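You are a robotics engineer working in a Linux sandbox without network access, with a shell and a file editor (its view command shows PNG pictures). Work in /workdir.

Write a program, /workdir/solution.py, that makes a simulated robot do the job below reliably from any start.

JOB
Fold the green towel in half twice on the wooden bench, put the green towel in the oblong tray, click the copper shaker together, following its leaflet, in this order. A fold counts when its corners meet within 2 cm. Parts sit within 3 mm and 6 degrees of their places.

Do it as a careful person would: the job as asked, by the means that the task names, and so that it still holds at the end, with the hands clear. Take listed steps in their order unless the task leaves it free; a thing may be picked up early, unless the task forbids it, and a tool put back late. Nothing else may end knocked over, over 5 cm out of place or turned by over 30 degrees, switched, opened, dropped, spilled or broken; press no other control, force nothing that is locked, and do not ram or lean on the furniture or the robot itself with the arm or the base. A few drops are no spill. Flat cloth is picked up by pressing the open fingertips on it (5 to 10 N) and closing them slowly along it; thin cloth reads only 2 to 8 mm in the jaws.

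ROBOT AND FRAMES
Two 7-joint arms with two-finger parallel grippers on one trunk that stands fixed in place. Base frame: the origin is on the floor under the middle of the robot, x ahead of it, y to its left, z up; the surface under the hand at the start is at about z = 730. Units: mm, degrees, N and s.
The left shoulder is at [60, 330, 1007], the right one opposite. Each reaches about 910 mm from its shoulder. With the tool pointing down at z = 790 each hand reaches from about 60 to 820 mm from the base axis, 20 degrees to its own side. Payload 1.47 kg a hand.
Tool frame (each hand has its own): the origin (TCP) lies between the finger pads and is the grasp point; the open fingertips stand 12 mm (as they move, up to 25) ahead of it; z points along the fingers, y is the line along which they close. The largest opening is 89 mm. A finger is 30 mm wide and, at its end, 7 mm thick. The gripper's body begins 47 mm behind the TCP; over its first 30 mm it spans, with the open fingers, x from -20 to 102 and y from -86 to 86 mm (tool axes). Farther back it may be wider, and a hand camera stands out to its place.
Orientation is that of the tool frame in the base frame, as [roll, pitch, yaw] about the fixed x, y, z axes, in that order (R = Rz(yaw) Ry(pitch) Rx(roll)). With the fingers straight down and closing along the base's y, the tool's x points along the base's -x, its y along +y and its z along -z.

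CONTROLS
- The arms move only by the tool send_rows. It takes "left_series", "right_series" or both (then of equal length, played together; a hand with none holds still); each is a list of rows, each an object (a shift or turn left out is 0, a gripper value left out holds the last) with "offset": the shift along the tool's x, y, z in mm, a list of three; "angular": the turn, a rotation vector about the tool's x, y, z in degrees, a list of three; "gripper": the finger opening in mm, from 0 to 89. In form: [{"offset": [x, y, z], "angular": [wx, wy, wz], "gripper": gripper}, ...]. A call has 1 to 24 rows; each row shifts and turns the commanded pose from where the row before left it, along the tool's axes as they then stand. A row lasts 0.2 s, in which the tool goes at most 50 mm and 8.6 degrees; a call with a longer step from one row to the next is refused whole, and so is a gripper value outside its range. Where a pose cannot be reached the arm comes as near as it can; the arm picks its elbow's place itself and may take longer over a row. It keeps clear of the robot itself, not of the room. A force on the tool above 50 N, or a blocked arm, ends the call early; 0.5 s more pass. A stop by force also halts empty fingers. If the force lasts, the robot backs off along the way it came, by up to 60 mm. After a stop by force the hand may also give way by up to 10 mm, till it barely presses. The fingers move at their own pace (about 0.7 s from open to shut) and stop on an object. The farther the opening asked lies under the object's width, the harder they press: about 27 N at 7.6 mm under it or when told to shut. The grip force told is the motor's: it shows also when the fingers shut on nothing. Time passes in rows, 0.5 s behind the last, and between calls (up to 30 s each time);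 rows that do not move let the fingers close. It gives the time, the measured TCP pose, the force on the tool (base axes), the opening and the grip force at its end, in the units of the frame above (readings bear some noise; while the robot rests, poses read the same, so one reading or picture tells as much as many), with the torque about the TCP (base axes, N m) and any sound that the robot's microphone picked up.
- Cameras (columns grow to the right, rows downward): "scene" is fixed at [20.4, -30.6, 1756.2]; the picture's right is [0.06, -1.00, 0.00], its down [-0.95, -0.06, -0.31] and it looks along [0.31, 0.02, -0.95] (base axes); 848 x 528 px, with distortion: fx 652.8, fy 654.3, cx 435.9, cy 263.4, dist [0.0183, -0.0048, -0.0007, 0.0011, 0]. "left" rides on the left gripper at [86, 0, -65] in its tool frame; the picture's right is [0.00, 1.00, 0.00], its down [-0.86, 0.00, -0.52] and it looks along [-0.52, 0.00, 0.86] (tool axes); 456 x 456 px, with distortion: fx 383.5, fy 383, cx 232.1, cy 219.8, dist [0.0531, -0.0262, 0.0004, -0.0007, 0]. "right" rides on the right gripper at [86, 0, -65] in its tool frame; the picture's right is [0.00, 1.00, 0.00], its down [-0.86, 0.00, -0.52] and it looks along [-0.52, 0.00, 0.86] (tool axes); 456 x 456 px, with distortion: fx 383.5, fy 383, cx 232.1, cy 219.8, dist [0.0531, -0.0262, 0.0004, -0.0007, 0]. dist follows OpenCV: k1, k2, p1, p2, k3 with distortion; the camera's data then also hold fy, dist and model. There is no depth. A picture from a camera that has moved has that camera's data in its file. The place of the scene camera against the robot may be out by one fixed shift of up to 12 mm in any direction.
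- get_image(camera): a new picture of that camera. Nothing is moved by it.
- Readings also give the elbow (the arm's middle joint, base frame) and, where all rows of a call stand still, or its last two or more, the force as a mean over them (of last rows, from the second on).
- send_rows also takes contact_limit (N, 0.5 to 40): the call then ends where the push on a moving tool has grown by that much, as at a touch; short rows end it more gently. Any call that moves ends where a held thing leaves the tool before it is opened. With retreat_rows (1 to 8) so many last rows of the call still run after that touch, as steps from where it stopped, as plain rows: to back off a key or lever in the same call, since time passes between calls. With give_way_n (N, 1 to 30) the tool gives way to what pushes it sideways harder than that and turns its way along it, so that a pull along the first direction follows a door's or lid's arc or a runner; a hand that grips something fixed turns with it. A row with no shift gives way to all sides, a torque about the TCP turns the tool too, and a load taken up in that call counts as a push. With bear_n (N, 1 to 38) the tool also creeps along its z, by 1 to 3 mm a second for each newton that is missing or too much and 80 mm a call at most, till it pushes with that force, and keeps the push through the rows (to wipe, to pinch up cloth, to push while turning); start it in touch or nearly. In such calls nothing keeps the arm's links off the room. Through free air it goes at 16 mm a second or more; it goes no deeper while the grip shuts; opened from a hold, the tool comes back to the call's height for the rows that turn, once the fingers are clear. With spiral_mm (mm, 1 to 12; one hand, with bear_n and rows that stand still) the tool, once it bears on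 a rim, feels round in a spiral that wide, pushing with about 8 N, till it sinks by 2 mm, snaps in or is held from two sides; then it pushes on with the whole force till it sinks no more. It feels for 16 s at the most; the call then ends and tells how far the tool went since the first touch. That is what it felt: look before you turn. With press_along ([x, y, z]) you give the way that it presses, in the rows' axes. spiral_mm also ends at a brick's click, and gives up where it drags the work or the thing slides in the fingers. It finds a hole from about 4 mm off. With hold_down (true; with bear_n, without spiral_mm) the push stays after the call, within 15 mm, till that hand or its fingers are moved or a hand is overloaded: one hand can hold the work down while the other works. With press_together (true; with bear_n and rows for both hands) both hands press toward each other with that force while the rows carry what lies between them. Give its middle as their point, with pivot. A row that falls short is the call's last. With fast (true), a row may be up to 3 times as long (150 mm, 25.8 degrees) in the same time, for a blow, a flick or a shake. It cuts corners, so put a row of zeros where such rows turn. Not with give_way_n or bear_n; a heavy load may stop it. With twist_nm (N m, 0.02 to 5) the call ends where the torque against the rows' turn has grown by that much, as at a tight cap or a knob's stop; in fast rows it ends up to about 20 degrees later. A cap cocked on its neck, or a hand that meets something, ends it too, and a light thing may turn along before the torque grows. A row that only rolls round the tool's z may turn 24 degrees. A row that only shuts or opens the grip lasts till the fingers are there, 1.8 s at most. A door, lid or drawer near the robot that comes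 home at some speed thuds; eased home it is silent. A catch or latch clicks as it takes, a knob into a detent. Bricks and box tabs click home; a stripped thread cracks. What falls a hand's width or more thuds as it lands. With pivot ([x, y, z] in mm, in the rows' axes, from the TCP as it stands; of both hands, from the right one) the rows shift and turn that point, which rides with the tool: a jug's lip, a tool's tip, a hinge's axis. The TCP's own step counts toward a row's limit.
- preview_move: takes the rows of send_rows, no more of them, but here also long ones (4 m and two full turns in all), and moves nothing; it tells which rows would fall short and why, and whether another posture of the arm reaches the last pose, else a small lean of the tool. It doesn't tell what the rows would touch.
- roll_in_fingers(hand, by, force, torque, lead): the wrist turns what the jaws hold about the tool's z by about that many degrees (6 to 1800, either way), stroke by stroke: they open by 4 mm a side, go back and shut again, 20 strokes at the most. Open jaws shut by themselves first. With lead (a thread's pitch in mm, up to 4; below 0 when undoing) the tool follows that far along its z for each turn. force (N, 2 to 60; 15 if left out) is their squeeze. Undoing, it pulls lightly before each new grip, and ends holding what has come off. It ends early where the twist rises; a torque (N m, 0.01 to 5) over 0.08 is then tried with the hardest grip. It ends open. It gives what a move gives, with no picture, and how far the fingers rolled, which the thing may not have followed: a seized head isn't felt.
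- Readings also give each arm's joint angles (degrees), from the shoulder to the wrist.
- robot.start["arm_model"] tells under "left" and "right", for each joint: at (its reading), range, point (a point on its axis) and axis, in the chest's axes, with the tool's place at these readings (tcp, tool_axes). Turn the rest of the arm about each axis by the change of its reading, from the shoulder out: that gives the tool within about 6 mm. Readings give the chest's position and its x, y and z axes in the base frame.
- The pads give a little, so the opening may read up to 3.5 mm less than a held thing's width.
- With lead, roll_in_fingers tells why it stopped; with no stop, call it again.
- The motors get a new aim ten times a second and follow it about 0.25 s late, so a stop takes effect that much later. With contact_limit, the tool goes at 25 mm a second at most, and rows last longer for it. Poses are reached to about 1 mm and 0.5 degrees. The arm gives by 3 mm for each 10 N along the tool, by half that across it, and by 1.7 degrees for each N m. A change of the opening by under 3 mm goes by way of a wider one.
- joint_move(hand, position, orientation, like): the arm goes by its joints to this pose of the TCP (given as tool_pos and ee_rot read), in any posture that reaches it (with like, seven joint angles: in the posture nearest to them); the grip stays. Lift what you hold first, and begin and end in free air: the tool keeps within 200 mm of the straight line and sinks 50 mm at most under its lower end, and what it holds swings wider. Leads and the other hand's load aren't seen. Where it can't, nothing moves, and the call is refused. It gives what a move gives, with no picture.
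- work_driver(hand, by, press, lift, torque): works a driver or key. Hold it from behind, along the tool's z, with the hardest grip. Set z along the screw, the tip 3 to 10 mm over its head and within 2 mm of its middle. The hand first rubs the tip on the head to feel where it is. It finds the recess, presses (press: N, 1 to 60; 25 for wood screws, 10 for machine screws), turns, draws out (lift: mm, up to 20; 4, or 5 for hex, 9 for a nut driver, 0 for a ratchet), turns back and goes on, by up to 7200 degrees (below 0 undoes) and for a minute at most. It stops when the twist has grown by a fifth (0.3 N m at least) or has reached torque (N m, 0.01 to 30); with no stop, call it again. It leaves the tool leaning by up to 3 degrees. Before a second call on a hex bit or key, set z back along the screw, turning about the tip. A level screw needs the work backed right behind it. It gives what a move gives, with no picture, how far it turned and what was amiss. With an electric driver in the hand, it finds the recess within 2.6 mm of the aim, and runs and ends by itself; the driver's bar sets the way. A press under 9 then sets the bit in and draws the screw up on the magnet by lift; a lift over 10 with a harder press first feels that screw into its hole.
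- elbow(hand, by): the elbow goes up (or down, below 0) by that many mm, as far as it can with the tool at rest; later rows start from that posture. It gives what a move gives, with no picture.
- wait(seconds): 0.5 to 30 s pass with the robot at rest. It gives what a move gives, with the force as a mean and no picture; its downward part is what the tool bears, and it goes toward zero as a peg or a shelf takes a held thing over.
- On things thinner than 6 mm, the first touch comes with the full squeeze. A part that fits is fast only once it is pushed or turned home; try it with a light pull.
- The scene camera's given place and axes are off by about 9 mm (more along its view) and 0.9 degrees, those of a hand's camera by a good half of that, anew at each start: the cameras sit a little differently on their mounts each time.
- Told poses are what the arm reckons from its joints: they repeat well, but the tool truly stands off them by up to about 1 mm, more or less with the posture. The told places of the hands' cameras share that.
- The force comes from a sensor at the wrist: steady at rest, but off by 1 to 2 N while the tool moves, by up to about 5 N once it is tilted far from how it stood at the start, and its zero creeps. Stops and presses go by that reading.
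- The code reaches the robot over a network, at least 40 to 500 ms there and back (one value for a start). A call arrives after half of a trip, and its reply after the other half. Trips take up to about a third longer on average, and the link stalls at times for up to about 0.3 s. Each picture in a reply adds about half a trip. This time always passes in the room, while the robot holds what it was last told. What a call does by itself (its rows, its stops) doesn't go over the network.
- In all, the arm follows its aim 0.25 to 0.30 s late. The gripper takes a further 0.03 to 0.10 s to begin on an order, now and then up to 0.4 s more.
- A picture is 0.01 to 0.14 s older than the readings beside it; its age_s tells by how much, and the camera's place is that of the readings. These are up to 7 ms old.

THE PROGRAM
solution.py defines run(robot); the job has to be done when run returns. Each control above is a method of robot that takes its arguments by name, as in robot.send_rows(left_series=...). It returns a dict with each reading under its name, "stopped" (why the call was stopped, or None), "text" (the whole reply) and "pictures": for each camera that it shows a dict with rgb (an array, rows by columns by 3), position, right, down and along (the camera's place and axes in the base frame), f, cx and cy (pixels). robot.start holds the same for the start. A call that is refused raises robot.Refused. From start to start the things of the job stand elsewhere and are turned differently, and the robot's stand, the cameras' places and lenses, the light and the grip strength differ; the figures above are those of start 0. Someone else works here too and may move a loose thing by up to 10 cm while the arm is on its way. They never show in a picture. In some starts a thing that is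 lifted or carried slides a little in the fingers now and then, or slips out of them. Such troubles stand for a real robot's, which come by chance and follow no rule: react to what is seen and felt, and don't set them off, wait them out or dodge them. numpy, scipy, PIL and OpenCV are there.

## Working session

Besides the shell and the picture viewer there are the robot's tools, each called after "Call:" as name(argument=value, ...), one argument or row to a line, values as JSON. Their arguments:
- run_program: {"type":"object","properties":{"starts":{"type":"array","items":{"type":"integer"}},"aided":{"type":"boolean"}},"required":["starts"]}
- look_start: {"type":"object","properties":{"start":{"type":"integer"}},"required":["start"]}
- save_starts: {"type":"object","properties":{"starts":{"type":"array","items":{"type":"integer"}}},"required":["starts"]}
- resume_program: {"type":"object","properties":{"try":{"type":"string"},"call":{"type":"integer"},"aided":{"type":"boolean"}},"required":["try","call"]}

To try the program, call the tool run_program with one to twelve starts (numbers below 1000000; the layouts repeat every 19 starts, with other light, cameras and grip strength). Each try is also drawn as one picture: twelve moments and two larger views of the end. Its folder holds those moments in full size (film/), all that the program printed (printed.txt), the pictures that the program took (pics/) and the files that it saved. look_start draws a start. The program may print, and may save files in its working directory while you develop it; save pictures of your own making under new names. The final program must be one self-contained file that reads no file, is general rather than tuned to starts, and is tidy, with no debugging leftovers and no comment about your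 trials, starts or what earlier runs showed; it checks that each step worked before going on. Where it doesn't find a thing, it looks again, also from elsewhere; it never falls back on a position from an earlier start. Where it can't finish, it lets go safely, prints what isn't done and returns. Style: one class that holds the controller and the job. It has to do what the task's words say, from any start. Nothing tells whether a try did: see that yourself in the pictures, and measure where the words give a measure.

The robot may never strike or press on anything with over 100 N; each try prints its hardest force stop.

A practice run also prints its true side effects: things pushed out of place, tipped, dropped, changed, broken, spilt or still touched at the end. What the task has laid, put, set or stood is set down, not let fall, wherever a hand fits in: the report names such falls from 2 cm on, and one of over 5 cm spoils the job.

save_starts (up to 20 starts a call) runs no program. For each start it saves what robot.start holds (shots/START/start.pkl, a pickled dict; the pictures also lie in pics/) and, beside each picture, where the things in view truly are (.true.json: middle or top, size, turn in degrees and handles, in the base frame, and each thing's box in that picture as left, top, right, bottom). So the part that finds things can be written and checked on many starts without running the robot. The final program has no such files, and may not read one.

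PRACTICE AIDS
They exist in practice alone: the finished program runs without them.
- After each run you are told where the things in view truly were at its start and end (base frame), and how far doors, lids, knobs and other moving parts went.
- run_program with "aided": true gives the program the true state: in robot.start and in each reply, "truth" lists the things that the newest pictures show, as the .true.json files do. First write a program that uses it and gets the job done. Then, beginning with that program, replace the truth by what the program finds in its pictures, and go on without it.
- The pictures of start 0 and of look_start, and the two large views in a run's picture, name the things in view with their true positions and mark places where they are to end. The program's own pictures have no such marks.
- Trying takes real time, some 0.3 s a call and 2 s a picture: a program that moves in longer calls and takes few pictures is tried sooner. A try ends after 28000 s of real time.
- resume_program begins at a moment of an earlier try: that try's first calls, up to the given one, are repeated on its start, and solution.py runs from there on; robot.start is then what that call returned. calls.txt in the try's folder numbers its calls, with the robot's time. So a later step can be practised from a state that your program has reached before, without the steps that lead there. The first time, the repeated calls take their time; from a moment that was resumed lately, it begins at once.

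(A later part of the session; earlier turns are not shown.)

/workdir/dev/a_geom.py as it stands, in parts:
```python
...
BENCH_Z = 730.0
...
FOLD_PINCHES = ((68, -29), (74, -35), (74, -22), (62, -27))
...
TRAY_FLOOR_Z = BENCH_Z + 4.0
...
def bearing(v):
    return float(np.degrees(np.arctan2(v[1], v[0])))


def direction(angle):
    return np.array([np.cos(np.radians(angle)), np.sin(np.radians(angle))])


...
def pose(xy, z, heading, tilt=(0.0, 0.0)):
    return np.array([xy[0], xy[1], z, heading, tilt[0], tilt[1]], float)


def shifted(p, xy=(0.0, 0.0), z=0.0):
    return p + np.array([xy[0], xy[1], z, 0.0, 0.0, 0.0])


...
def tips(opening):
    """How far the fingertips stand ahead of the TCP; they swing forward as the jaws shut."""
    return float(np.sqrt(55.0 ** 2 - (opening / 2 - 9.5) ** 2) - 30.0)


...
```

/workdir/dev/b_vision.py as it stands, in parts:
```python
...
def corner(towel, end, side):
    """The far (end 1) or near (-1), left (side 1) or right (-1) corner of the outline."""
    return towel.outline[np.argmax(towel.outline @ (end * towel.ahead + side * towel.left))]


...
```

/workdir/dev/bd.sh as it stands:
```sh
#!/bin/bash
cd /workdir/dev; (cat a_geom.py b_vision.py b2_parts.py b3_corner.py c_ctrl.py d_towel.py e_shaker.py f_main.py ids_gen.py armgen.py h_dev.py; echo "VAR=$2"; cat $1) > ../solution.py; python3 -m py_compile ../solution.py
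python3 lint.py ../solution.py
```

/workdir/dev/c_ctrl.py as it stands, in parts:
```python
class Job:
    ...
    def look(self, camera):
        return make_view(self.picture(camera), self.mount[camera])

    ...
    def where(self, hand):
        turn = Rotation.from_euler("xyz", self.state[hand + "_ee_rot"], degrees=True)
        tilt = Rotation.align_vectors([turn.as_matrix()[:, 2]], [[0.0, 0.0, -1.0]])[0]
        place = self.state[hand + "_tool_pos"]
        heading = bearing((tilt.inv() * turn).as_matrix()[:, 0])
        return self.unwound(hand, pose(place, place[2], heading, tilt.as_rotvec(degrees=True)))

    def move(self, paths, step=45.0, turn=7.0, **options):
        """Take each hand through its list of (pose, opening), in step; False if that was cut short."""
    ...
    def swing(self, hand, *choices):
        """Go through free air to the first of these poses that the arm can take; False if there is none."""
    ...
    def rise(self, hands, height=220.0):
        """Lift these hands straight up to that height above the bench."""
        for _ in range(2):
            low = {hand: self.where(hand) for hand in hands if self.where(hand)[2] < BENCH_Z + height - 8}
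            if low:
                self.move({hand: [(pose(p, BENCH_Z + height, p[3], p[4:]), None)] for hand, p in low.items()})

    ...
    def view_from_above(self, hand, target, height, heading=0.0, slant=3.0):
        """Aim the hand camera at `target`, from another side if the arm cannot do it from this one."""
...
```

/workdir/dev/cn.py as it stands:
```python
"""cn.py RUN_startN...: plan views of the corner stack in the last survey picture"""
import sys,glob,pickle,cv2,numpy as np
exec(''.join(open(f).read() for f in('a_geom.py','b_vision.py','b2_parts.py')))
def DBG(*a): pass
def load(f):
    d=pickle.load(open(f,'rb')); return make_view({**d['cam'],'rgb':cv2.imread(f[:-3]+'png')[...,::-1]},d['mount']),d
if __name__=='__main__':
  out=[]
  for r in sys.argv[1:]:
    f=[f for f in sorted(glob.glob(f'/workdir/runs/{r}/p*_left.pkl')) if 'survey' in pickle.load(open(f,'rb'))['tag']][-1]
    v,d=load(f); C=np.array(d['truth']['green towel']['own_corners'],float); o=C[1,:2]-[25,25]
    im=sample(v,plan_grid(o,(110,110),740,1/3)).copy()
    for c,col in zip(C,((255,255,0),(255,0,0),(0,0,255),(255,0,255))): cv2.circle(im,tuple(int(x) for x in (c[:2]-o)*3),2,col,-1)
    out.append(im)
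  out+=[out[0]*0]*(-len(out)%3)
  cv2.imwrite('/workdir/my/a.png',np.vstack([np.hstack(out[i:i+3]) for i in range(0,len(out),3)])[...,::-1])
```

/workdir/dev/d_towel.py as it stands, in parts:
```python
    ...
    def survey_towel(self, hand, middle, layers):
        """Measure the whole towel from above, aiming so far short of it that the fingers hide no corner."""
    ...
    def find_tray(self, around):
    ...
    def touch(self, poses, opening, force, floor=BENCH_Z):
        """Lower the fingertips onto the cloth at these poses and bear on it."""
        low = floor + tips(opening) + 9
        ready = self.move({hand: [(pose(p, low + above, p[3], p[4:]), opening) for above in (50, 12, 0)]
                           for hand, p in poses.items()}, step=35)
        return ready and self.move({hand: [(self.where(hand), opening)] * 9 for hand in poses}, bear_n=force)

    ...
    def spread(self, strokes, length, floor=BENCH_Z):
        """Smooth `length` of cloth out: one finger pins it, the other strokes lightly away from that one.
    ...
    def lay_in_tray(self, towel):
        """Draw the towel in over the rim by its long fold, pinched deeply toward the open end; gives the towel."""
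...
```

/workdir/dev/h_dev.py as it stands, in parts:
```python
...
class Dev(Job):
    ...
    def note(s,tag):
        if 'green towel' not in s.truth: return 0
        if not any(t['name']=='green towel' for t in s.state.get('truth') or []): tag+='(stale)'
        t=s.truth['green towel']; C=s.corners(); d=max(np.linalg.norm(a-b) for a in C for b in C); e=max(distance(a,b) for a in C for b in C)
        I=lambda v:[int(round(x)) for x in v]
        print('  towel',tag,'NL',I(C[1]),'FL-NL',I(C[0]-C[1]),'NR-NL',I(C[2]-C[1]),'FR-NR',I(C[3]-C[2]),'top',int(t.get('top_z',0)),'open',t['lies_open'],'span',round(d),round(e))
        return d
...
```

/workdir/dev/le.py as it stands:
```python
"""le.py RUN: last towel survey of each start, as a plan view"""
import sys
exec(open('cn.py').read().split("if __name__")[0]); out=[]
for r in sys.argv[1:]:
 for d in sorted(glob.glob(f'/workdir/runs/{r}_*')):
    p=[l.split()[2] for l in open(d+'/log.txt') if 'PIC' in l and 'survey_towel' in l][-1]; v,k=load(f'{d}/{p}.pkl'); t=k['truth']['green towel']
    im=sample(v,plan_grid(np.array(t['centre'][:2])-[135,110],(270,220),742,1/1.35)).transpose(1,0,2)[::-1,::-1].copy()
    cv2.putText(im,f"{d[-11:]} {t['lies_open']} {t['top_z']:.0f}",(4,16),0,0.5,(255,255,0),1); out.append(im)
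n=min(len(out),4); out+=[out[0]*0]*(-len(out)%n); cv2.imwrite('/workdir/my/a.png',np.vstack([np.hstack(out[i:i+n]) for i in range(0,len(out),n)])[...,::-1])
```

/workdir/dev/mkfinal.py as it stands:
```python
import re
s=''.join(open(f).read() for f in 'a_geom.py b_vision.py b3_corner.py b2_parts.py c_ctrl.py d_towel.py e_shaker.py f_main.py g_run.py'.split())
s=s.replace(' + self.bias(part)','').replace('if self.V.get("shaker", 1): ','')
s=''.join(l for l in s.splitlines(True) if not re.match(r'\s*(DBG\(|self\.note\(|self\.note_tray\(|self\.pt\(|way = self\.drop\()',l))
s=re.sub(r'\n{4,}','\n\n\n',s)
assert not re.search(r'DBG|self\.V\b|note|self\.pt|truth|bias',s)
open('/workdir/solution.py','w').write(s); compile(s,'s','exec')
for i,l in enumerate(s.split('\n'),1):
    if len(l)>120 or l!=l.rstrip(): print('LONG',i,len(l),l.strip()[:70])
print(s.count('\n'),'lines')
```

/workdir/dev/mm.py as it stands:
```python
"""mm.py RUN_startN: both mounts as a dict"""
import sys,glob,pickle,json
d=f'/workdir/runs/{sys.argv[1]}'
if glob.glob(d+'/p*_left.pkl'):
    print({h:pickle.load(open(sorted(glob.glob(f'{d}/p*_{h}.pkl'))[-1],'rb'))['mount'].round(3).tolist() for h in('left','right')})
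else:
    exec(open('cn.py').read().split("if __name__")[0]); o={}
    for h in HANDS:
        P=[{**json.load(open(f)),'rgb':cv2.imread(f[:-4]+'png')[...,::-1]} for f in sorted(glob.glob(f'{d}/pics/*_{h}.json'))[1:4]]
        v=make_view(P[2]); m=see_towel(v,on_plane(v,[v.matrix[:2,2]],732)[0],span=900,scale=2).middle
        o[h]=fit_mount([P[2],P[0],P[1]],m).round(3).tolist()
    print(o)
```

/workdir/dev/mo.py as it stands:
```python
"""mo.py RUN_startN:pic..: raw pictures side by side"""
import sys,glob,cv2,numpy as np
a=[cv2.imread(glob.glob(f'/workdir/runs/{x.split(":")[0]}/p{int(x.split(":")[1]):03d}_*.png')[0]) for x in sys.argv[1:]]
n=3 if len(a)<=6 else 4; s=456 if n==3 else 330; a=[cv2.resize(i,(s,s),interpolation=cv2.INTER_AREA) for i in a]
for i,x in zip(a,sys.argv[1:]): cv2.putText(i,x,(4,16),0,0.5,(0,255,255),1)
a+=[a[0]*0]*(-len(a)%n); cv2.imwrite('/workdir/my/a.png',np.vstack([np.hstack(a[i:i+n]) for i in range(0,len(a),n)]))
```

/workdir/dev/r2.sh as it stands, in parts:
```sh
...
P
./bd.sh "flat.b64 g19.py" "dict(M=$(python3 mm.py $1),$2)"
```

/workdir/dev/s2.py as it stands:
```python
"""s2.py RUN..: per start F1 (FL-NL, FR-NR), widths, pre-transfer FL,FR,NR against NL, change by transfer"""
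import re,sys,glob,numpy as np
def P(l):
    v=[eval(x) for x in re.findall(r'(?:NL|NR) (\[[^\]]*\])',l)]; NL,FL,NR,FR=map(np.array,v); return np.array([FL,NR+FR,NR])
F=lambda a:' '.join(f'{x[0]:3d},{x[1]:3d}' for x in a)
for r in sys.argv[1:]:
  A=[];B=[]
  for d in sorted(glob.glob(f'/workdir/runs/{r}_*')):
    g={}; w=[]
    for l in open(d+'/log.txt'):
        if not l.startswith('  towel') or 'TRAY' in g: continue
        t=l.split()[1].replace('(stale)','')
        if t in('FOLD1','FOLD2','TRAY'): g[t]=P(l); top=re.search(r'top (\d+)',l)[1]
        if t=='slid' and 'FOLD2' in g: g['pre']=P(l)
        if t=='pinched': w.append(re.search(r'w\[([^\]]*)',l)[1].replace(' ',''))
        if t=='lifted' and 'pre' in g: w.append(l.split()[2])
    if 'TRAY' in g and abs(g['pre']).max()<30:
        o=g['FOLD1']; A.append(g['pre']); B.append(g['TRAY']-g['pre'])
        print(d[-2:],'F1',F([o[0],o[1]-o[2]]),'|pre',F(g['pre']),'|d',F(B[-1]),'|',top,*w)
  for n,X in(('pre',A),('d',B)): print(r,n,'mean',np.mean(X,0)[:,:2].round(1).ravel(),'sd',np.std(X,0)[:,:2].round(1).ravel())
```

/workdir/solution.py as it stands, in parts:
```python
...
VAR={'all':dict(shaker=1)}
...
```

View /workdir/my/a.png

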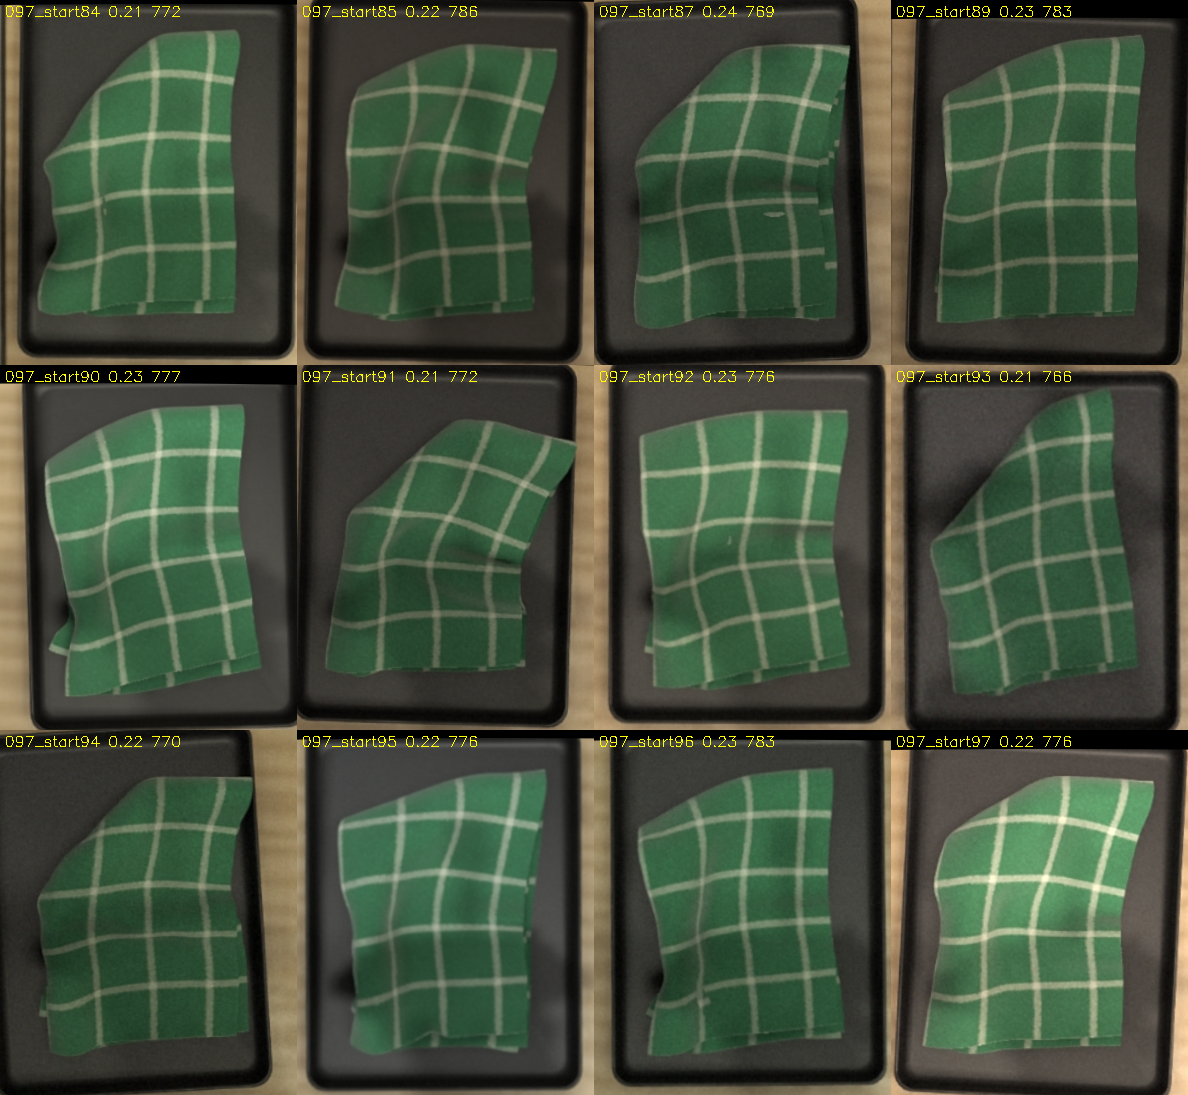

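```bash
cd /workdir/dev; cp d_towel.py d_towel_097.py; python3 mkfinal.py; cp ../solution.py final_097.py; python3 s2.py 087; python3 le.py 087; grep -h "FOLD2" ../runs/097_*/log.txt | awk '{print $(NF-5),$(NF-3)}' | tr '\n' ';'
```

```text
1303 lines
19 F1  -9,  1  -4,  6 |pre  -2, -9  -9,-12   4,-12 |d  -2,  9  -2,  9  -2,  9 | 773 4.1,2.7 9.7 7.6 6.8 w6.5
20 F1  -7, -1   1,  4 |pre   1, -7  -6, -3  -1, -1 |d  -3,  4  -2,  1   0,  5 | 769 3.2,3.6 4.8 8.0 w6.8
21 F1  -6,  1  -5,  8 |pre  -1, -5 -10, -2  -5,  2 |d  -5,  1  -3, -2  -4, -1 | 769 2.9,2.9 6.8 7.5 w7.3
22 F1  -8, -1   0,  4 |pre   1, -8 -10, -8  -2, -9 |d  -1,  4   1,  2   5,  6 | 775 4.5,3.5 6.4 11.2 w10.9
23 F1  -6,  1  -7,  9 |pre  -1, -6 -12, -1  -7,  4 |d  -4,  5  -4,  3  -3,  0 | 772 3.5,2.9 8.4 8.8 w5.3
24 F1  -9, -3   4,  2 |pre   3, -9  -5, -7   3,-10 |d  -6, 11  -5,  9  -3, 11 | 782 2.8,4.4 6.4 8.8 w4.4
25 F1 -13,  2 -12,  8 |pre  -2,-13 -11, -6  -4,  3 |d  -4, 10  28, 58  31, 68 | 776 2.9,2.9 7.6 11.2 w10.8
26 F1  -9, -7   8,  0 |pre   8, -9  -2, -1  10,-11 |d  -5,  6  -2,  3   2, -1 | 779 2.7,2.7 3.6 10.0 w5.3
30 F1  -7,  1  -2,  5 |pre  -1, -8 -11, -8  -2, -8 |d  -3, 10  -1,  8   1,  9 | 777 3.0,3.0 5.9 7.0 w7.0
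34 F1 -10, -6   4,  2 |pre   5,-11  -6, -6   6, -9 |d  -2, 12   0,  9   3, 15 | 778 2.8,2.8 3.6 8.7 w8.7
35 F1  -4,  4  -9, 12 |pre  -4, -5 -19, -3  -9,  3 |d  -2,  5  -1,  3  -8, 13 | 771 3.9,3.9 10.9 5.9 11.3 w5.5
37 F1  -9, -3   1,  3 |pre   3, -8  -9, -7   5, -9 |d  11, 15  11, 16  13, 16 | 781 2.8,2.8 3.1 3.6 12.3 w10.4
087 pre mean [ 0.8 -8.2 -9.2 -5.3 -0.2 -4.8] sd [3.3 2.2 4.1 3.2 5.5 6.1]
087 d mean [-2.2  7.7  1.7  9.9  2.9 12.5] sd [ 4.2  3.9  8.8 15.2  9.9 17.7]
755 0.27;758 0.27;749 0.28;766 0.28;751 0.28;758 0.28;750 0.28;749 0.27;758 0.28;749 0.28;751 0.27;757 0.27;
```

View /workdir/my/a.png

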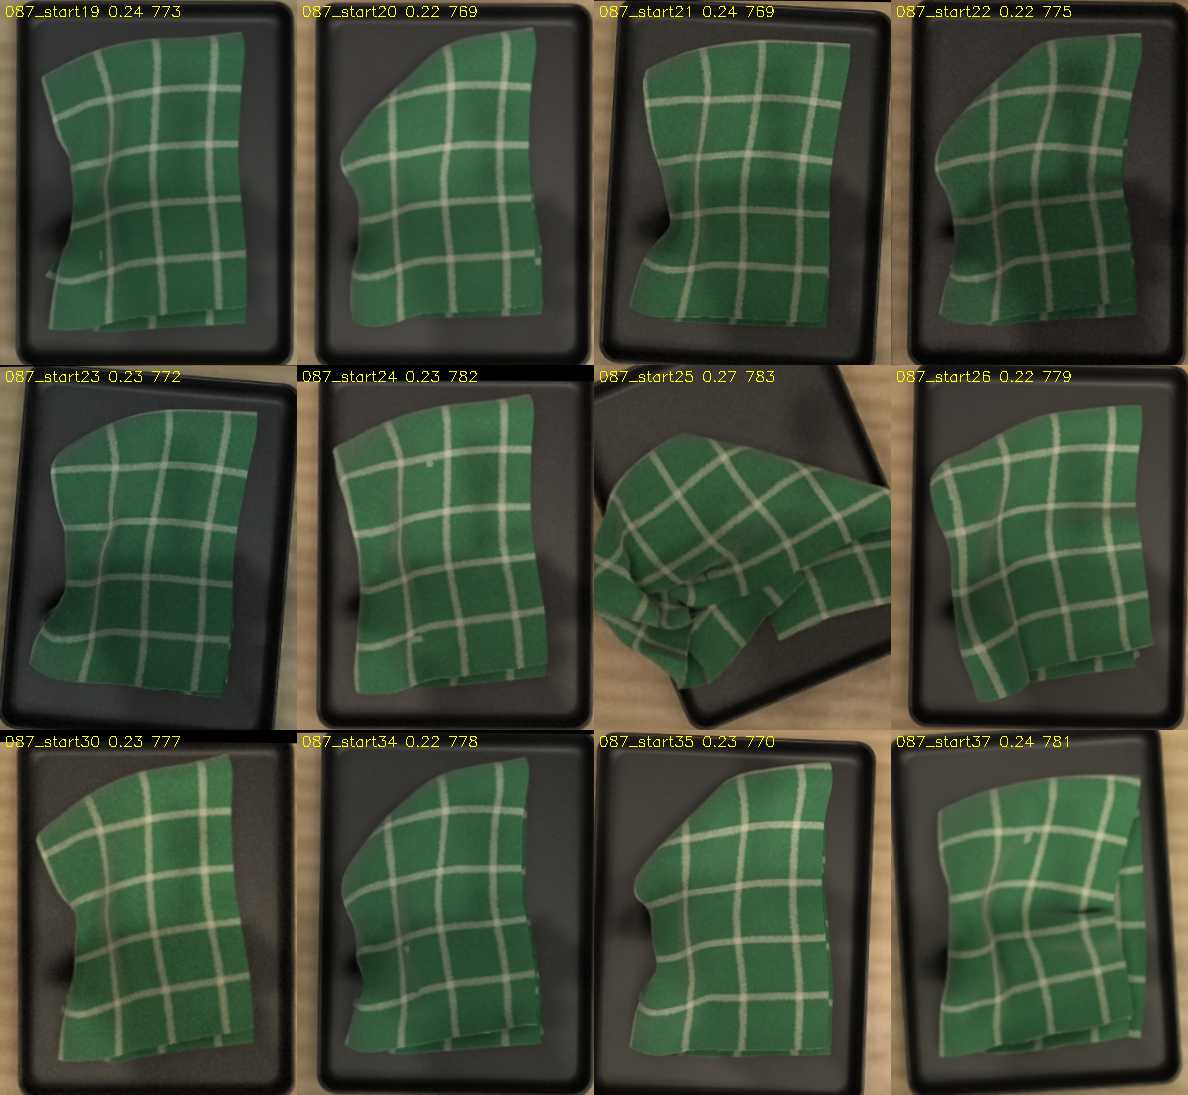

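```bash
cd /workdir/dev; cat > g23.py <<'P'
def side(s,mid):
    for hd,sl in((100,62),(0,60)):
        s.view_from_above('left',mid,170,hd,sl)
def run(robot):
    s=Dev(robot); V=s.V=VAR; s.mount.update({h:np.array(m) for h,m in V['M'].items()}); s.look('left'); s.look('scene'); s.note('before')
    mid=np.array(s.truth['green towel']['centre'][:2]); side(s,mid)
    t=s.survey_towel('left',mid,4); tray=s.find_tray(mid)
    for op in V['ops']:
        if op[0]=='pat':
            _,dx,dy,hd,w,F=op; p=pose(tray.middle+dx*tray.ahead+dy*tray.left,0,hd)
            s.rise(['left'],140); s.swing('left',pose(p,BENCH_Z+180,hd)); s.touch({'left':p},w,F,TRAY_FLOOR_Z+8); s.rise(['left'])
        if op[0]=='spread':
            _,dx,dy,way,L,hd=op; e=tray.middle+dx*tray.ahead+dy*tray.left
            s.rise(['left'],140); s.swing('left',pose(e,BENCH_Z+180,hd)); s.spread({'left':(e,direction(way),hd)},L,TRAY_FLOOR_Z+8)
        t=s.survey_towel('left',mid,4); s.note(op[0])
    side(s,mid)
P
for k in 85 97 91 84; do grep "lay<lay_in" ../runs/097_start$k/log.txt | tail -1 | cut -c1-60; done;  ./bd.sh g23.py "dict(M=$(python3 mm.py 097_start97),ops=[('pat',-10,25,90,50,8),('spread',-20,70,90,84,0)])"
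```

```text
#106 [lay<lay_in_tray]  t=227.4 l [531.4, 460.6, 834.6] [18,
#107 [lay<lay_in_tray]  t=212.0 l [470.7, 415.1, 835.4] [17,
#104 [lay<lay_in_tray]  t=217.3 l [545.8, 418.3, 835.8] [18,
#120 [lay<lay_in_tray]  t=263.8 l [553.0, 332.9, 834.9] [19,
```

Call:
resume_program(
  try="097_start97",
  call=107,
  aided=true,
)

```text
start 97: the program ran to its end; ended at 263 s after 35 calls; force stops 0; side effects: none; picture: runs/098_start97/film.png
truly, at the start (base frame, mm): green towel middle [505.0, 29.0, 731.0], its own corners [[663.0, 244.0, 731.0], [362.0, 247.0, 731.0], [354.0, -176.0, 731.0], [654.0, -179.0, 732.0]], 100% lying open; wooden bench top [599.0, -251.0, 730.0], turned 90.0 degrees; tray top [499.0, 364.0, 734.0], turned -93.0 degrees; shaker boot middle [463.0, -249.0, 739.0], turned -140.0 degrees; shaker tin middle [456.0, -364.0, 774.0], turned 99.0 degrees; strainer middle [349.0, -268.0, 737.0], turned 23.0 degrees; shaker dome middle [591.0, -318.0, 751.0], turned -44.0 degrees; shaker cap middle [616.0, -224.0, 739.0], turned 118.0 degrees; blue box inner wall middle [478.0, -451.0, 731.0], turned to 0.0 degrees (shut 90.0, open 0.0); blue box wall top middle [478.0, -478.0, 731.0], turned to -0.0 degrees (shut 90.0, open 0.0); blue box front wall middle [478.0, -505.0, 731.0], turned to -0.0 degrees (shut 90.0, open 0.0); blue box left front ear middle [594.0, -504.0, 731.0], turned to -0.0 degrees (shut 90.0, open 0.0); brandy middle [662.0, -429.0, 739.0], turned -90.0 degrees; curacao middle [662.0, -534.0, 739.0], turned -90.0 degrees; blue box middle [478.0, -616.0, 731.0], turned -180.0 degrees; blue box left side middle [594.0, -616.0, 731.0], turned to 0.0 degrees (shut 90.0, open 0.0)
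truly, at the end (base frame, mm): green towel middle [497.0, 379.0, 743.0], its own corners [[391.0, 336.0, 736.0], [401.0, 320.0, 735.0], [390.0, 344.0, 742.0], [388.0, 335.0, 739.0]], 24% lying open; wooden bench top [599.0, -251.0, 730.0], turned 90.0 degrees; tray top [499.0, 364.0, 734.0], turned -93.0 degrees; shaker boot middle [463.0, -249.0, 739.0], turned -140.0 degrees; shaker tin middle [456.0, -364.0, 774.0], turned 99.0 degrees; strainer middle [349.0, -268.0, 737.0], turned 23.0 degrees; shaker dome middle [591.0, -318.0, 751.0], turned -44.0 degrees; shaker cap middle [616.0, -224.0, 739.0], turned 118.0 degrees; oblong tray middle [499.0, 364.0, 740.0], turned -93.0 degrees; ring handle middle [455.0, 580.0, 760.0], turned 90.0 degrees; green shot cup middle [540.0, 580.0, 758.0], turned 90.0 degrees; yellow shot cup middle [620.0, 580.0, 758.0], turned 90.0 degrees; blue shot cup middle [540.0, 655.0, 758.0], turned 90.0 degrees; blue box right front ear middle [363.0, -504.0, 731.0], turned to -0.0 degrees (shut 90.0, open 0.0); red shot cup middle [620.0, 655.0, 758.0], turned 90.0 degrees; blue box right side middle [363.0, -616.0, 731.0], turned to 0.0 degrees (shut 90.0, open 0.0)
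truly, parts that move: blue box inner wall turns from 90 (shut) to 0 (open) degrees: 0 at the start, 0 to 0 on the way, 0 at the end; blue box wall top turns from 90 (shut) to 0 (open) degrees: -0 at the start, -0 to -0 on the way, -0 at the end; blue box front wall turns from 90 (shut) to 0 (open) degrees: -0 at the start, -0 to -0 on the way, -0 at the end; blue box left front ear turns from 90 (shut) to 0 (open) degrees: -0 at the start, -0 to -0 on the way, -0 at the end; blue box left side turns from 90 (shut) to 0 (open) degrees: 0 at the start, 0 to 0 on the way, 0 at the end; blue box right front ear turns from 90 (shut) to 0 (open) degrees: -0 at the start, -0 to -0 on the way, -0 at the end; blue box right side turns from 90 (shut) to 0 (open) degrees: 0 at the start, 0 to 0 on the way, 0 at the end
```

```bash
cd /workdir/dev; r=$(ls ../runs | tail -1); grep "  towel" ../runs/$r/log.txt | cut -c1-125; grep PIC ../runs/$r/log.txt | cut -c1-60; python3 mo.py $r:3 $r:4 $r:7 $r:9 $r:10 $r:8
```

```text
  towel before NL [406, 309, 735] FL-NL [-2, -3, 2] NR-NL [5, -4, 8] FR-NR [-8, 0, -3] top 776 open 0.22 span 10 8
  towel pat NL [404, 313, 735] FL-NL [-6, -3, 2] NR-NL [-3, -6, 8] FR-NR [-6, 1, -4] top 764 open 0.23 span 11 10
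  towel spread NL [401, 320, 735] FL-NL [-10, 16, 1] NR-NL [-11, 24, 7] FR-NR [-2, -9, -3] top 765 open 0.24 span 27 26
#1 PIC p001_left run<<module>
#2 PIC p002_scene run<<module>
#6 PIC p003_left view_from_above<side
#9 PIC p004_left view_from_above<side
#12 PIC p005_left view_from_above<survey_towel
#14 PIC p006_left view_from_above<find_tray
#21 PIC p007_left view_from_above<survey_towel
#30 PIC p008_left view_from_above<survey_towel
#32 PIC p009_left view_from_above<side
#35 PIC p010_left view_from_above<side
```

View /workdir/my/a.png

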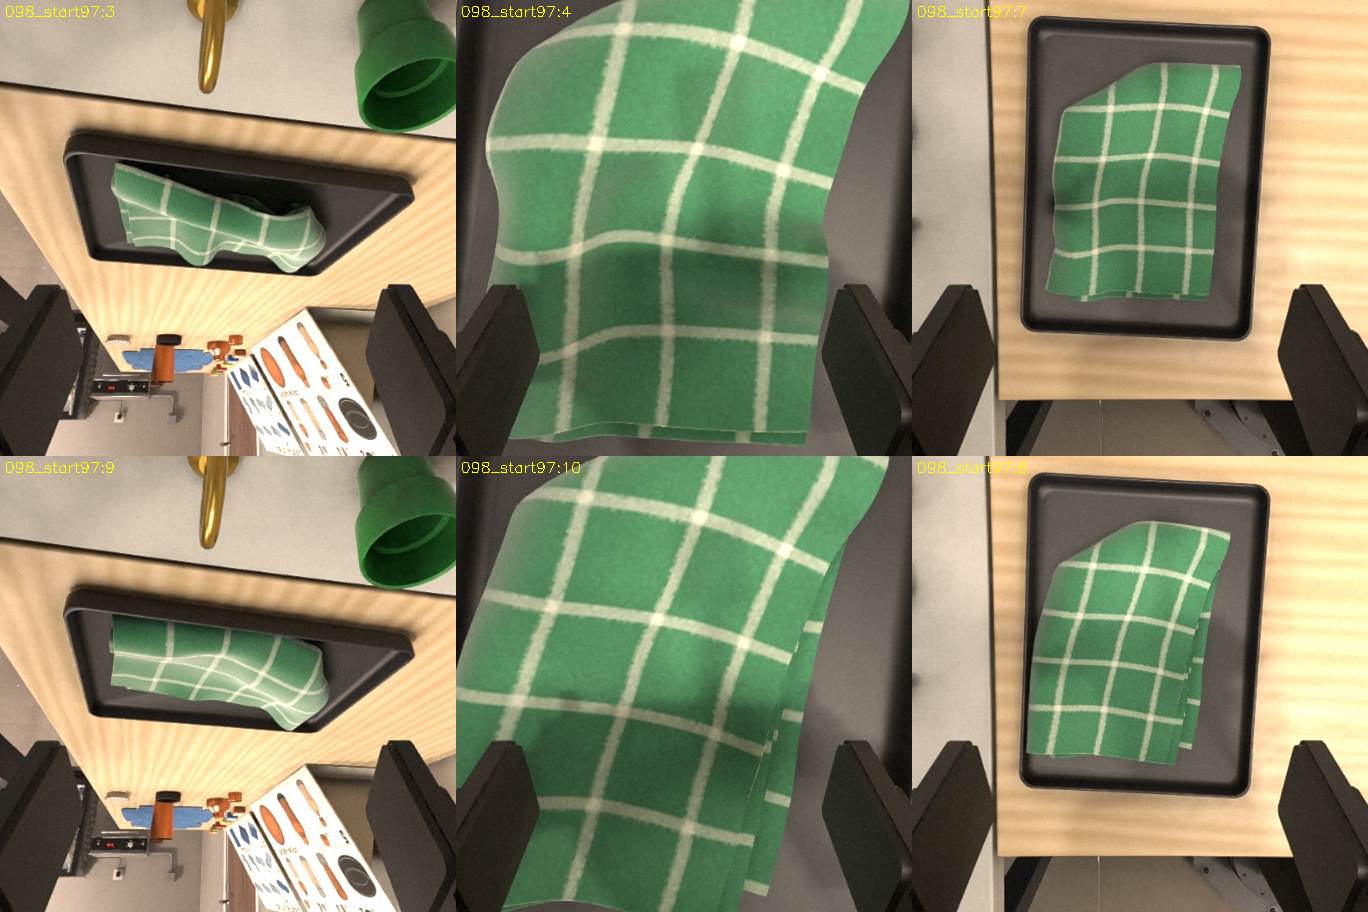

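```bash
cd /workdir/dev; python3 le.py 057 086; python3 - <<'P'
import cv2
a=cv2.imread('/workdir/my/a.png'); h=a.shape[0]//2; import numpy as np
a=np.hstack([a[:h],a[h:]]); cv2.imwrite('/workdir/my/a.png',cv2.resize(a,None,fx=.6,fy=.6,interpolation=cv2.INTER_AREA))
P
grep -n "depth" d_towel_062.py | tail -4 | cut -c1-150; python3 s2.py 057 086 | cut -c1-125
```

```text
277:            held = self.pinch({hand: (point, right, heading)}, depth, 8.0, tilt) and self.width(hand) < thickest
316:        for depth, lane in ((66, 0), (70, 10), (58, -10), (66, 0)):
321:            held = self.pinch({"left": (point, towel.left, bearing(towel.ahead))}, depth, 10.0, 2.0, floor)
327:                end, floor = tray.middle + lane * tray.ahead + (width / 2 - depth + 16) * tray.left, TRAY_FLOOR_Z
22 F1  -4,  1  -2,  7 |pre  -1, -4   0,-12   5,-11 |d  -2,  2  -1,  1   0,  0 | 785 4.5,4.0 6.7 6.4 w4.0
25 F1  -3,  3  -7,  9 |pre  -4, -3 -10, -9  -4, -2 |d  -2,  4  -3,  8  -3,  6 | 772 2.9,2.9 6.5 7.9 w5.8
28 F1   1,  4  -2, 10 |pre  -3,  0  -3, -8   3, -6 |d  -1, 17  -1, 19  -2, 19 | 784 4.5,2.9 7.7 8.8 w4.5
30 F1   1,  3  -3, 10 |pre  -3,  1 -10,  0  -1,  0 |d  -4, 18  -4, 17  -6, 19 | 790 3.0,3.0 10.0 4.8 7.0 w4.4
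31 F1  -7, -1  -2,  5 |pre   0, -7  -5,-16   3,-17 |d  -3,  7  -1, 14   0, 12 | 775 4.5,4.5 7.2 7.7 w4.0
32 F1  -4, -1   1,  4 |pre   1, -4  -3,-11   2, -8 |d  -4,  3  -2,  3  -2,  2 | 790 2.8,2.8 4.8 6.0 w4.0
33 F1  -5,  1  -4,  8 |pre  -1, -5  -4, -7   2, -3 |d  -3,  5  -3,  6  -1,  4 | 774 4.1,3.5 6.4 11.3 w10.7
34 F1  -5, -4   6,  3 |pre   3, -6   3, -4  10, -9 |d  -2,  4  -2,  3  -5,  5 | 776 2.8,2.8 5.9 8.4 w5.9
35 F1  -6,  3  -9, 10 |pre  -4, -5 -10, -5  -1,  1 |d  -2,  5  -1,  4   0, -1 | 775 4.3,3.5 10.9 10.9 10.9 12.1 w12.1
36 F1   0,  1   1,  8 |pre   0,  0  -1, -1   3, -3 |d  -3, 14  -4, 16  -4, 18 | 778 3.2,4.1 6.0 7.1 w4.8
37 F1  -3,  3  -6,  9 |pre  -3, -4  -4,-14   2, -8 |d  -3,  5  -5,  8  -5,  6 | 773 2.8,2.8 6.7 8.4 w6.7
057 pre mean [-1.4 -3.4 -4.3 -7.9  2.2 -6. ] sd [2.1 2.5 4.1 4.9 3.4 5.1]
057 d mean [-2.6  7.6 -2.5  9.  -2.5  8.2] sd [0.9 5.5 1.4 6.1 2.1 7.2]
26 F1  -7, -5   1,  2 |pre   6, -8  -1,-14  10,-12 |d  -4,  9  -1, 12   9, 13 | 779 2.7,2.7 4.8 6.5 w5.3
27 F1  -6,  3  -8,  8 |pre  -3, -6  -5, -9   0, -2 |d  -3,  8   2,  8  10, 14 | 768 2.8,2.8 6.5 11.5 w10.5
28 F1  -5, -1   0,  7 |pre   0, -4  -2, -9  -3, -2 |d   0,  1   1,  3   3,  1 | 781 4.5,2.9 6.7 12.5 w9.9
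30 F1  -2,  3 -10, 12 |pre  -4, -1  -7, -5  -1,  6 |d  -1,  0   2,  0   1, -2 | 768 3.0,3.0 8.5 11.8 w11.1
31 F1  -4, -3   2,  2 |pre   2, -5   2,-13   9,-16 |d  -1,  2   1,  3   1,  6 | 779 4.0,4.8 6.7 8.3 w4.0
32 F1  -1,  2  -5, 10 |pre  -3, -1  -6, -3  -2,  2 |d  -3,  3  -3,  4   0,  9 | 777 2.4,2.8 6.8 10.4 w10.4
33 F1  -8,  0  -2,  5 |pre  -1, -8  -2,-14   3,-12 |d  -3,  7   5,  5  11,  4 | 772 3.5,3.2 7.2 7.5 w7.2
34 F1   0,  4  -4, 11 |pre  -4,  1  -1,-10   2, -7 |d  -3,  0   1,  4   9,  6 | 783 2.8,2.8 6.4 6.4 w4.8
36 F1  -2,  2  -6,  7 |pre  -2, -3  -7, -3  -3,  3 |d  -2,  2   0,  0   1, -3 | 769 4.1,3.6 8.8 8.3 w7.7
37 F1  -3,  0  -1,  6 |pre   0, -3  -4,-10  -4, -2 |d  -4,  3  -4,  7  -6, 14 | 781 2.8,2.8 5.3 12.3 w9.5
086 pre mean [-0.9 -3.8 -3.3 -9.   1.1 -4.2] sd [2.9 2.9 2.8 3.9 4.7 6.9]
086 d mean [-2.4  3.5  0.4  4.6  3.9  6.2] sd [1.3 3.1 2.5 3.5 5.3 6. ]
```

View /workdir/my/a.png

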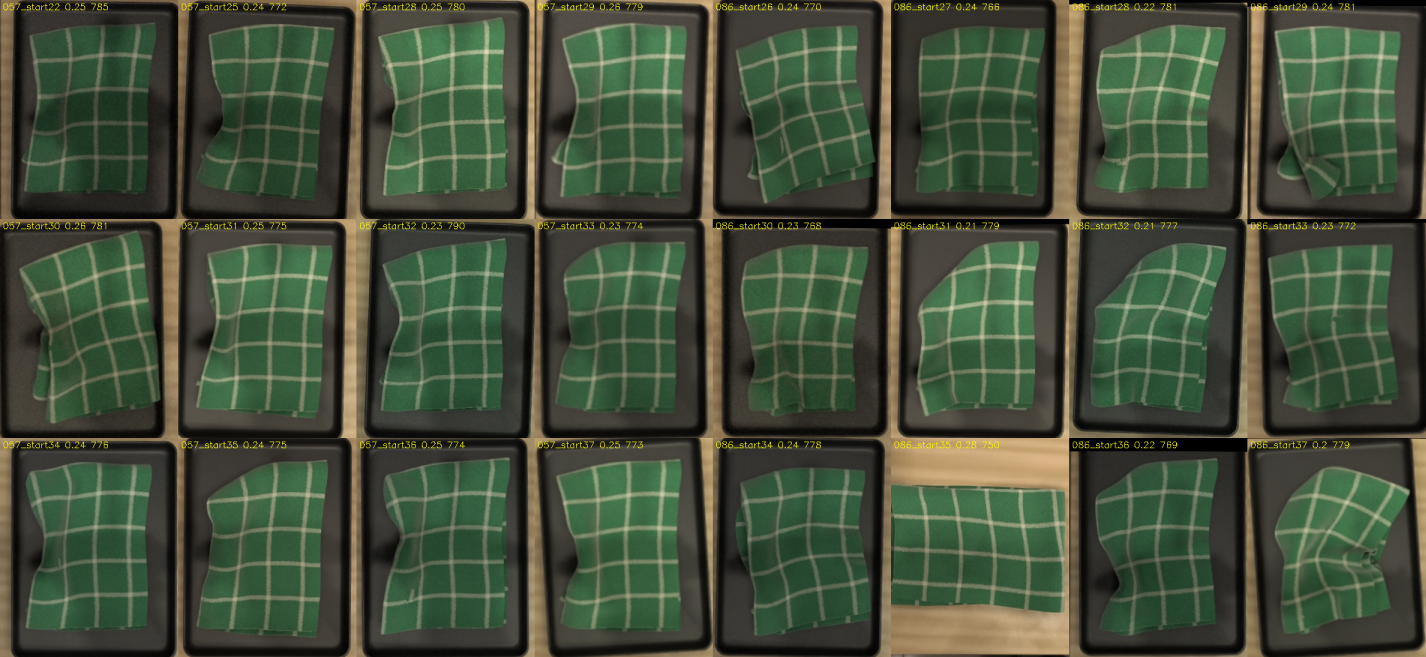

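```bash
cd /workdir/dev; cat > g24.py <<'P'
def run(robot):
    global FOLD_PINCHES
    s=Dev(robot); V=s.V=VAR; s.mount.update({h:np.array(m) for h,m in V['M'].items()}); s.look('left')
    mid=np.array(s.truth['green towel']['centre'][:2]); t=s.survey_towel('left',mid,4); s.note('before')
    tray=s.find_tray(mid+[0,290*('D' in V)]); lane=V['lane']
    if 'D' in V: FOLD_PINCHES=((V['D'],lane),); t=s.lay_in_tray(t)
    for op,inset,F,w0,w1 in V['ops']:
        p=pose((corner(t,1,1)+corner(t,-1,1))/2-inset*t.left+lane*t.ahead,0,bearing(t.left))
        s.rise(['left'],140); s.swing('left',pose(p,BENCH_Z+180,p[3])); s.touch({'left':p},w0,F,TRAY_FLOOR_Z+8); s.note('pressed')
        if w1>w0: s.move({'left':[(shifted(s.where('left'),z=tips(w)-tips(w0)),w) for w in np.append(np.linspace(w0,w1,16)[1:],[w1]*2)]},bear_n=F)
        s.rise(['left']); t=s.survey_towel('left',t.middle,4); s.note(op)
P
cat > r3.sh <<'P'
#!/bin/bash
# r3.sh TRY "k=v": notes of last run, then build g24 (resume before the transfer) and print the call
cd /workdir/dev; r=$(ls ../runs | tail -1); grep "  towel\|FAIL" ../runs/$r/log.txt | grep -v " opened" | cut -c1-125 | tail -8; grep "lay<lay_in" ../runs/$r/log.txt | tail -1 | cut -c1-5
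[ -z "$1" ] && exit
grep "\[slide<turn_to" ../runs/$1/log.txt | tail -1 | awk '{print "CALL", substr($1,2)+1}'
./bd.sh g24.py "dict(M=$(python3 mm.py $1),$2)"
P
chmod +x r3.sh; for k in 94 87 95 93 91 84; do grep "\[slide<turn_to" ../runs/097_start$k/log.txt | tail -1 | awk -v k=$k '{printf "%s@%d ", k, substr($1,2)+1}'; done; ./r3.sh 097_start94 "D=68,lane=-5,ops=[('smooth',25,5,4,84)]" | tail -1
```

```text
94@82 87@81 95@81 93@96 91@91 84@107 CALL 82
```

Call:
resume_program(
  try="097_start94",
  call=82,
  aided=true,
)

```text
start 94: the program ran to its end; ended at 227 s after 30 calls; force stops 0; side effects: none; picture: runs/099_start94/film.png
truly, at the start (base frame, mm): green towel middle [543.0, 72.0, 731.0], its own corners [[708.0, 281.0, 731.0], [409.0, 295.0, 731.0], [385.0, -127.0, 731.0], [684.0, -141.0, 732.0]], 100% lying open; wooden bench top [649.0, -201.0, 730.0], turned 90.0 degrees; tray top [513.0, 420.0, 734.0], turned -86.0 degrees; shaker boot middle [648.0, -273.0, 739.0], turned 91.0 degrees; shaker tin middle [570.0, -189.0, 774.0], turned 19.0 degrees; strainer middle [557.0, -331.0, 737.0], turned 17.0 degrees; shaker dome middle [436.0, -205.0, 751.0], turned 147.0 degrees; shaker cap middle [453.0, -335.0, 739.0], turned -124.0 degrees; blue box inner wall middle [528.0, -401.0, 731.0], turned to 0.0 degrees (shut 90.0, open 0.0); blue box wall top middle [528.0, -428.0, 731.0], turned to -0.0 degrees (shut 90.0, open 0.0); blue box right front ear middle [413.0, -454.0, 731.0], turned to -0.0 degrees (shut 90.0, open 0.0); blue box front wall middle [528.0, -455.0, 731.0], turned to -0.0 degrees (shut 90.0, open 0.0); blue box left front ear middle [644.0, -454.0, 731.0], turned to -0.0 degrees (shut 90.0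, open 0.0); blue box right side middle [413.0, -566.0, 731.0], turned to 0.0 degrees (shut 90.0, open 0.0); blue box middle [528.0, -566.0, 731.0], turned -180.0 degrees; brandy middle [712.0, -379.0, 739.0], turned -90.0 degrees
truly, at the end (base frame, mm): green towel middle [519.0, 420.0, 741.0], its own corners [[418.0, 352.0, 737.0], [426.0, 351.0, 735.0], [421.0, 351.0, 742.0], [414.0, 349.0, 740.0]], 24% lying open; wooden bench top [649.0, -201.0, 730.0], turned 90.0 degrees; tray top [513.0, 420.0, 734.0], turned -86.0 degrees; shaker boot middle [648.0, -273.0, 739.0], turned 91.0 degrees; shaker tin middle [570.0, -189.0, 774.0], turned 19.0 degrees; strainer middle [557.0, -331.0, 737.0], turned 17.0 degrees; shaker dome middle [436.0, -205.0, 751.0], turned 147.0 degrees; shaker cap middle [453.0, -335.0, 739.0], turned -124.0 degrees; oblong tray middle [513.0, 420.0, 740.0], turned -86.0 degrees; ring handle middle [505.0, 630.0, 760.0], turned 90.0 degrees; green shot cup middle [590.0, 630.0, 758.0], turned 90.0 degrees; blue box right front ear middle [413.0, -454.0, 731.0], turned to -0.0 degrees (shut 90.0, open 0.0); blue box right side middle [413.0, -566.0, 731.0], turned to 0.0 degrees (shut 90.0, open 0.0); yellow shot cup middle [670.0, 630.0, 758.0], turned 90.0 degrees; cover ring middle [505.0, 705.0, 736.0], turned 90.0 degrees; blue shot cup middle [590.0, 705.0, 758.0], turned 90.0 degrees
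truly, parts that move: blue box inner wall turns from 90 (shut) to 0 (open) degrees: 0 at the start, 0 to 0 on the way, 0 at the end; blue box wall top turns from 90 (shut) to 0 (open) degrees: -0 at the start, -0 to -0 on the way, -0 at the end; blue box right front ear turns from 90 (shut) to 0 (open) degrees: -0 at the start, -0 to -0 on the way, -0 at the end; blue box front wall turns from 90 (shut) to 0 (open) degrees: -0 at the start, -0 to -0 on the way, -0 at the end; blue box left front ear turns from 90 (shut) to 0 (open) degrees: -0 at the start, -0 to -0 on the way, -0 at the end; blue box right side turns from 90 (shut) to 0 (open) degrees: 0 at the start, 0 to 0 on the way, 0 at the end; blue box right back ear turns from 90 (shut) to 0 (open) degrees: 0 at the start, 0 to 0 on the way, 0 at the end; blue box back wall turns from 90 (shut) to 0 (open) degrees: -0 at the start, -0 to -0 on the way, -0 at the end
```

```bash
cd /workdir/dev; ./r3.sh 097_start87 "D=68,lane=-5,ops=[('pat',28,6,40,40)]"
```

```text
  towel before NL [434, 59, 731] FL-NL [-1, -4, 2] NR-NL [-2, -2, 8] FR-NR [-4, -4, -3] top 758 open 0.28 span 10 8
  towel pinched w[13.2] NL [440, 53, 731] FL-NL [-2, -5, 2] NR-NL [-1, -5, 7] FR-NR [-5, -3, -4] top 769 open 0.22 span 10 10
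  towel lifted w13.2 NL [436, 66, 731] FL-NL [-2, -5, 1] NR-NL [-1, -5, 5] FR-NR [-5, -2, -2] top 812 open 0.19 span 10 9
  towel down NL [424, 352, 735] FL-NL [-4, 2, 2] NR-NL [-1, 0, 7] FR-NR [-7, -1, -3] top 786 open 0.21 span 9 8
  towel TRAY NL [424, 352, 735] FL-NL [-4, 2, 2] NR-NL [-3, 1, 7] FR-NR [-6, -2, -3] top 775 open 0.24 span 10 9
  towel pressed NL [424, 352, 735] FL-NL [-5, 2, 2] NR-NL [-3, 1, 7] FR-NR [-7, -1, -2] top 766 open 0.24 span 11 10
  towel smooth NL [426, 351, 735] FL-NL [-8, 1, 2] NR-NL [-5, 0, 7] FR-NR [-7, -2, -2] top 767 open 0.24 span 13 12
#16 [
CALL 81
```

Call:
resume_program(
  try="097_start87",
  call=81,
  aided=true,
)

```text
start 87: the program ran to its end; ended at 211 s after 29 calls; force stops 0; side effects: none; picture: runs/100_start87/film.png
truly, at the start (base frame, mm): green towel middle [455.0, 79.0, 731.0], its own corners [[613.0, 294.0, 731.0], [312.0, 297.0, 731.0], [304.0, -126.0, 731.0], [604.0, -129.0, 732.0]], 100% lying open; wooden bench top [549.0, -201.0, 730.0], turned 90.0 degrees; tray top [468.0, 415.0, 734.0], turned -89.0 degrees; shaker boot middle [399.0, -235.0, 739.0], turned 20.0 degrees; shaker tin middle [576.0, -190.0, 774.0], turned -179.0 degrees; strainer middle [301.0, -185.0, 737.0], turned -153.0 degrees; shaker dome middle [519.0, -306.0, 751.0], turned 52.0 degrees; shaker cap middle [339.0, -308.0, 739.0], turned 168.0 degrees; blue box inner wall middle [428.0, -401.0, 731.0], turned to 0.0 degrees (shut 90.0, open 0.0); blue box wall top middle [428.0, -428.0, 731.0], turned to -0.0 degrees (shut 90.0, open 0.0); blue box front wall middle [428.0, -455.0, 731.0], turned to -0.0 degrees (shut 90.0, open 0.0); brandy middle [612.0, -380.0, 739.0], turned -90.0 degrees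; blue box left front ear middle [544.0, -454.0, 731.0], turned to -0.0 degrees (shut 90.0, open 0.0); blue box right front ear middle [313.0, -454.0, 731.0], turned to -0.0 degrees (shut 90.0, open 0.0); curacao middle [612.0, -485.0, 739.0], turned -90.0 degrees; blue box middle [428.0, -566.0, 731.0], turned -180.0 degrees
truly, at the end (base frame, mm): green towel middle [471.0, 419.0, 740.0], its own corners [[371.0, 351.0, 737.0], [376.0, 350.0, 735.0], [376.0, 349.0, 743.0], [369.0, 347.0, 739.0]], 25% lying open; wooden bench top [549.0, -201.0, 730.0], turned 90.0 degrees; tray top [468.0, 415.0, 734.0], turned -89.0 degrees; shaker boot middle [399.0, -235.0, 739.0], turned 20.0 degrees; shaker tin middle [576.0, -190.0, 774.0], turned -179.0 degrees; strainer middle [301.0, -185.0, 737.0], turned -153.0 degrees; shaker dome middle [519.0, -306.0, 751.0], turned 52.0 degrees; shaker cap middle [339.0, -308.0, 739.0], turned 168.0 degrees; oblong tray middle [468.0, 415.0, 740.0], turned -89.0 degrees; ring handle middle [405.0, 630.0, 760.0], turned 90.0 degrees; green shot cup middle [490.0, 630.0, 758.0], turned 90.0 degrees; blue box right front ear middle [313.0, -454.0, 731.0], turned to -0.0 degrees (shut 90.0, open 0.0); blue box right side middle [313.0, -566.0, 731.0], turned to 0.0 degrees (shut 90.0, open 0.0); yellow shot cup middle [570.0, 630.0, 758.0], turned 90.0 degrees; blue box front wall middle [428.0, -455.0, 731.0], turned to -0.0 degrees (shut 90.0, open 0.0); blue box wall top middle [428.0, -428.0, 731.0], turned to -0.0 degrees (shut 90.0, open 0.0)
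truly, parts that move: blue box inner wall turns from 90 (shut) to 0 (open) degrees: 0 at the start, 0 to 0 on the way, 0 at the end; blue box wall top turns from 90 (shut) to 0 (open) degrees: -0 at the start, -0 to -0 on the way, -0 at the end; blue box front wall turns from 90 (shut) to 0 (open) degrees: -0 at the start, -0 to -0 on the way, -0 at the end; blue box left front ear turns from 90 (shut) to 0 (open) degrees: -0 at the start, -0 to -0 on the way, -0 at the end; blue box right front ear turns from 90 (shut) to 0 (open) degrees: -0 at the start, -0 to -0 on the way, -0 at the end; blue box right side turns from 90 (shut) to 0 (open) degrees: 0 at the start, 0 to 0 on the way, 0 at the end; blue box back wall turns from 90 (shut) to 0 (open) degrees: -0 at the start, -0 to -0 on the way, -0 at the end
```

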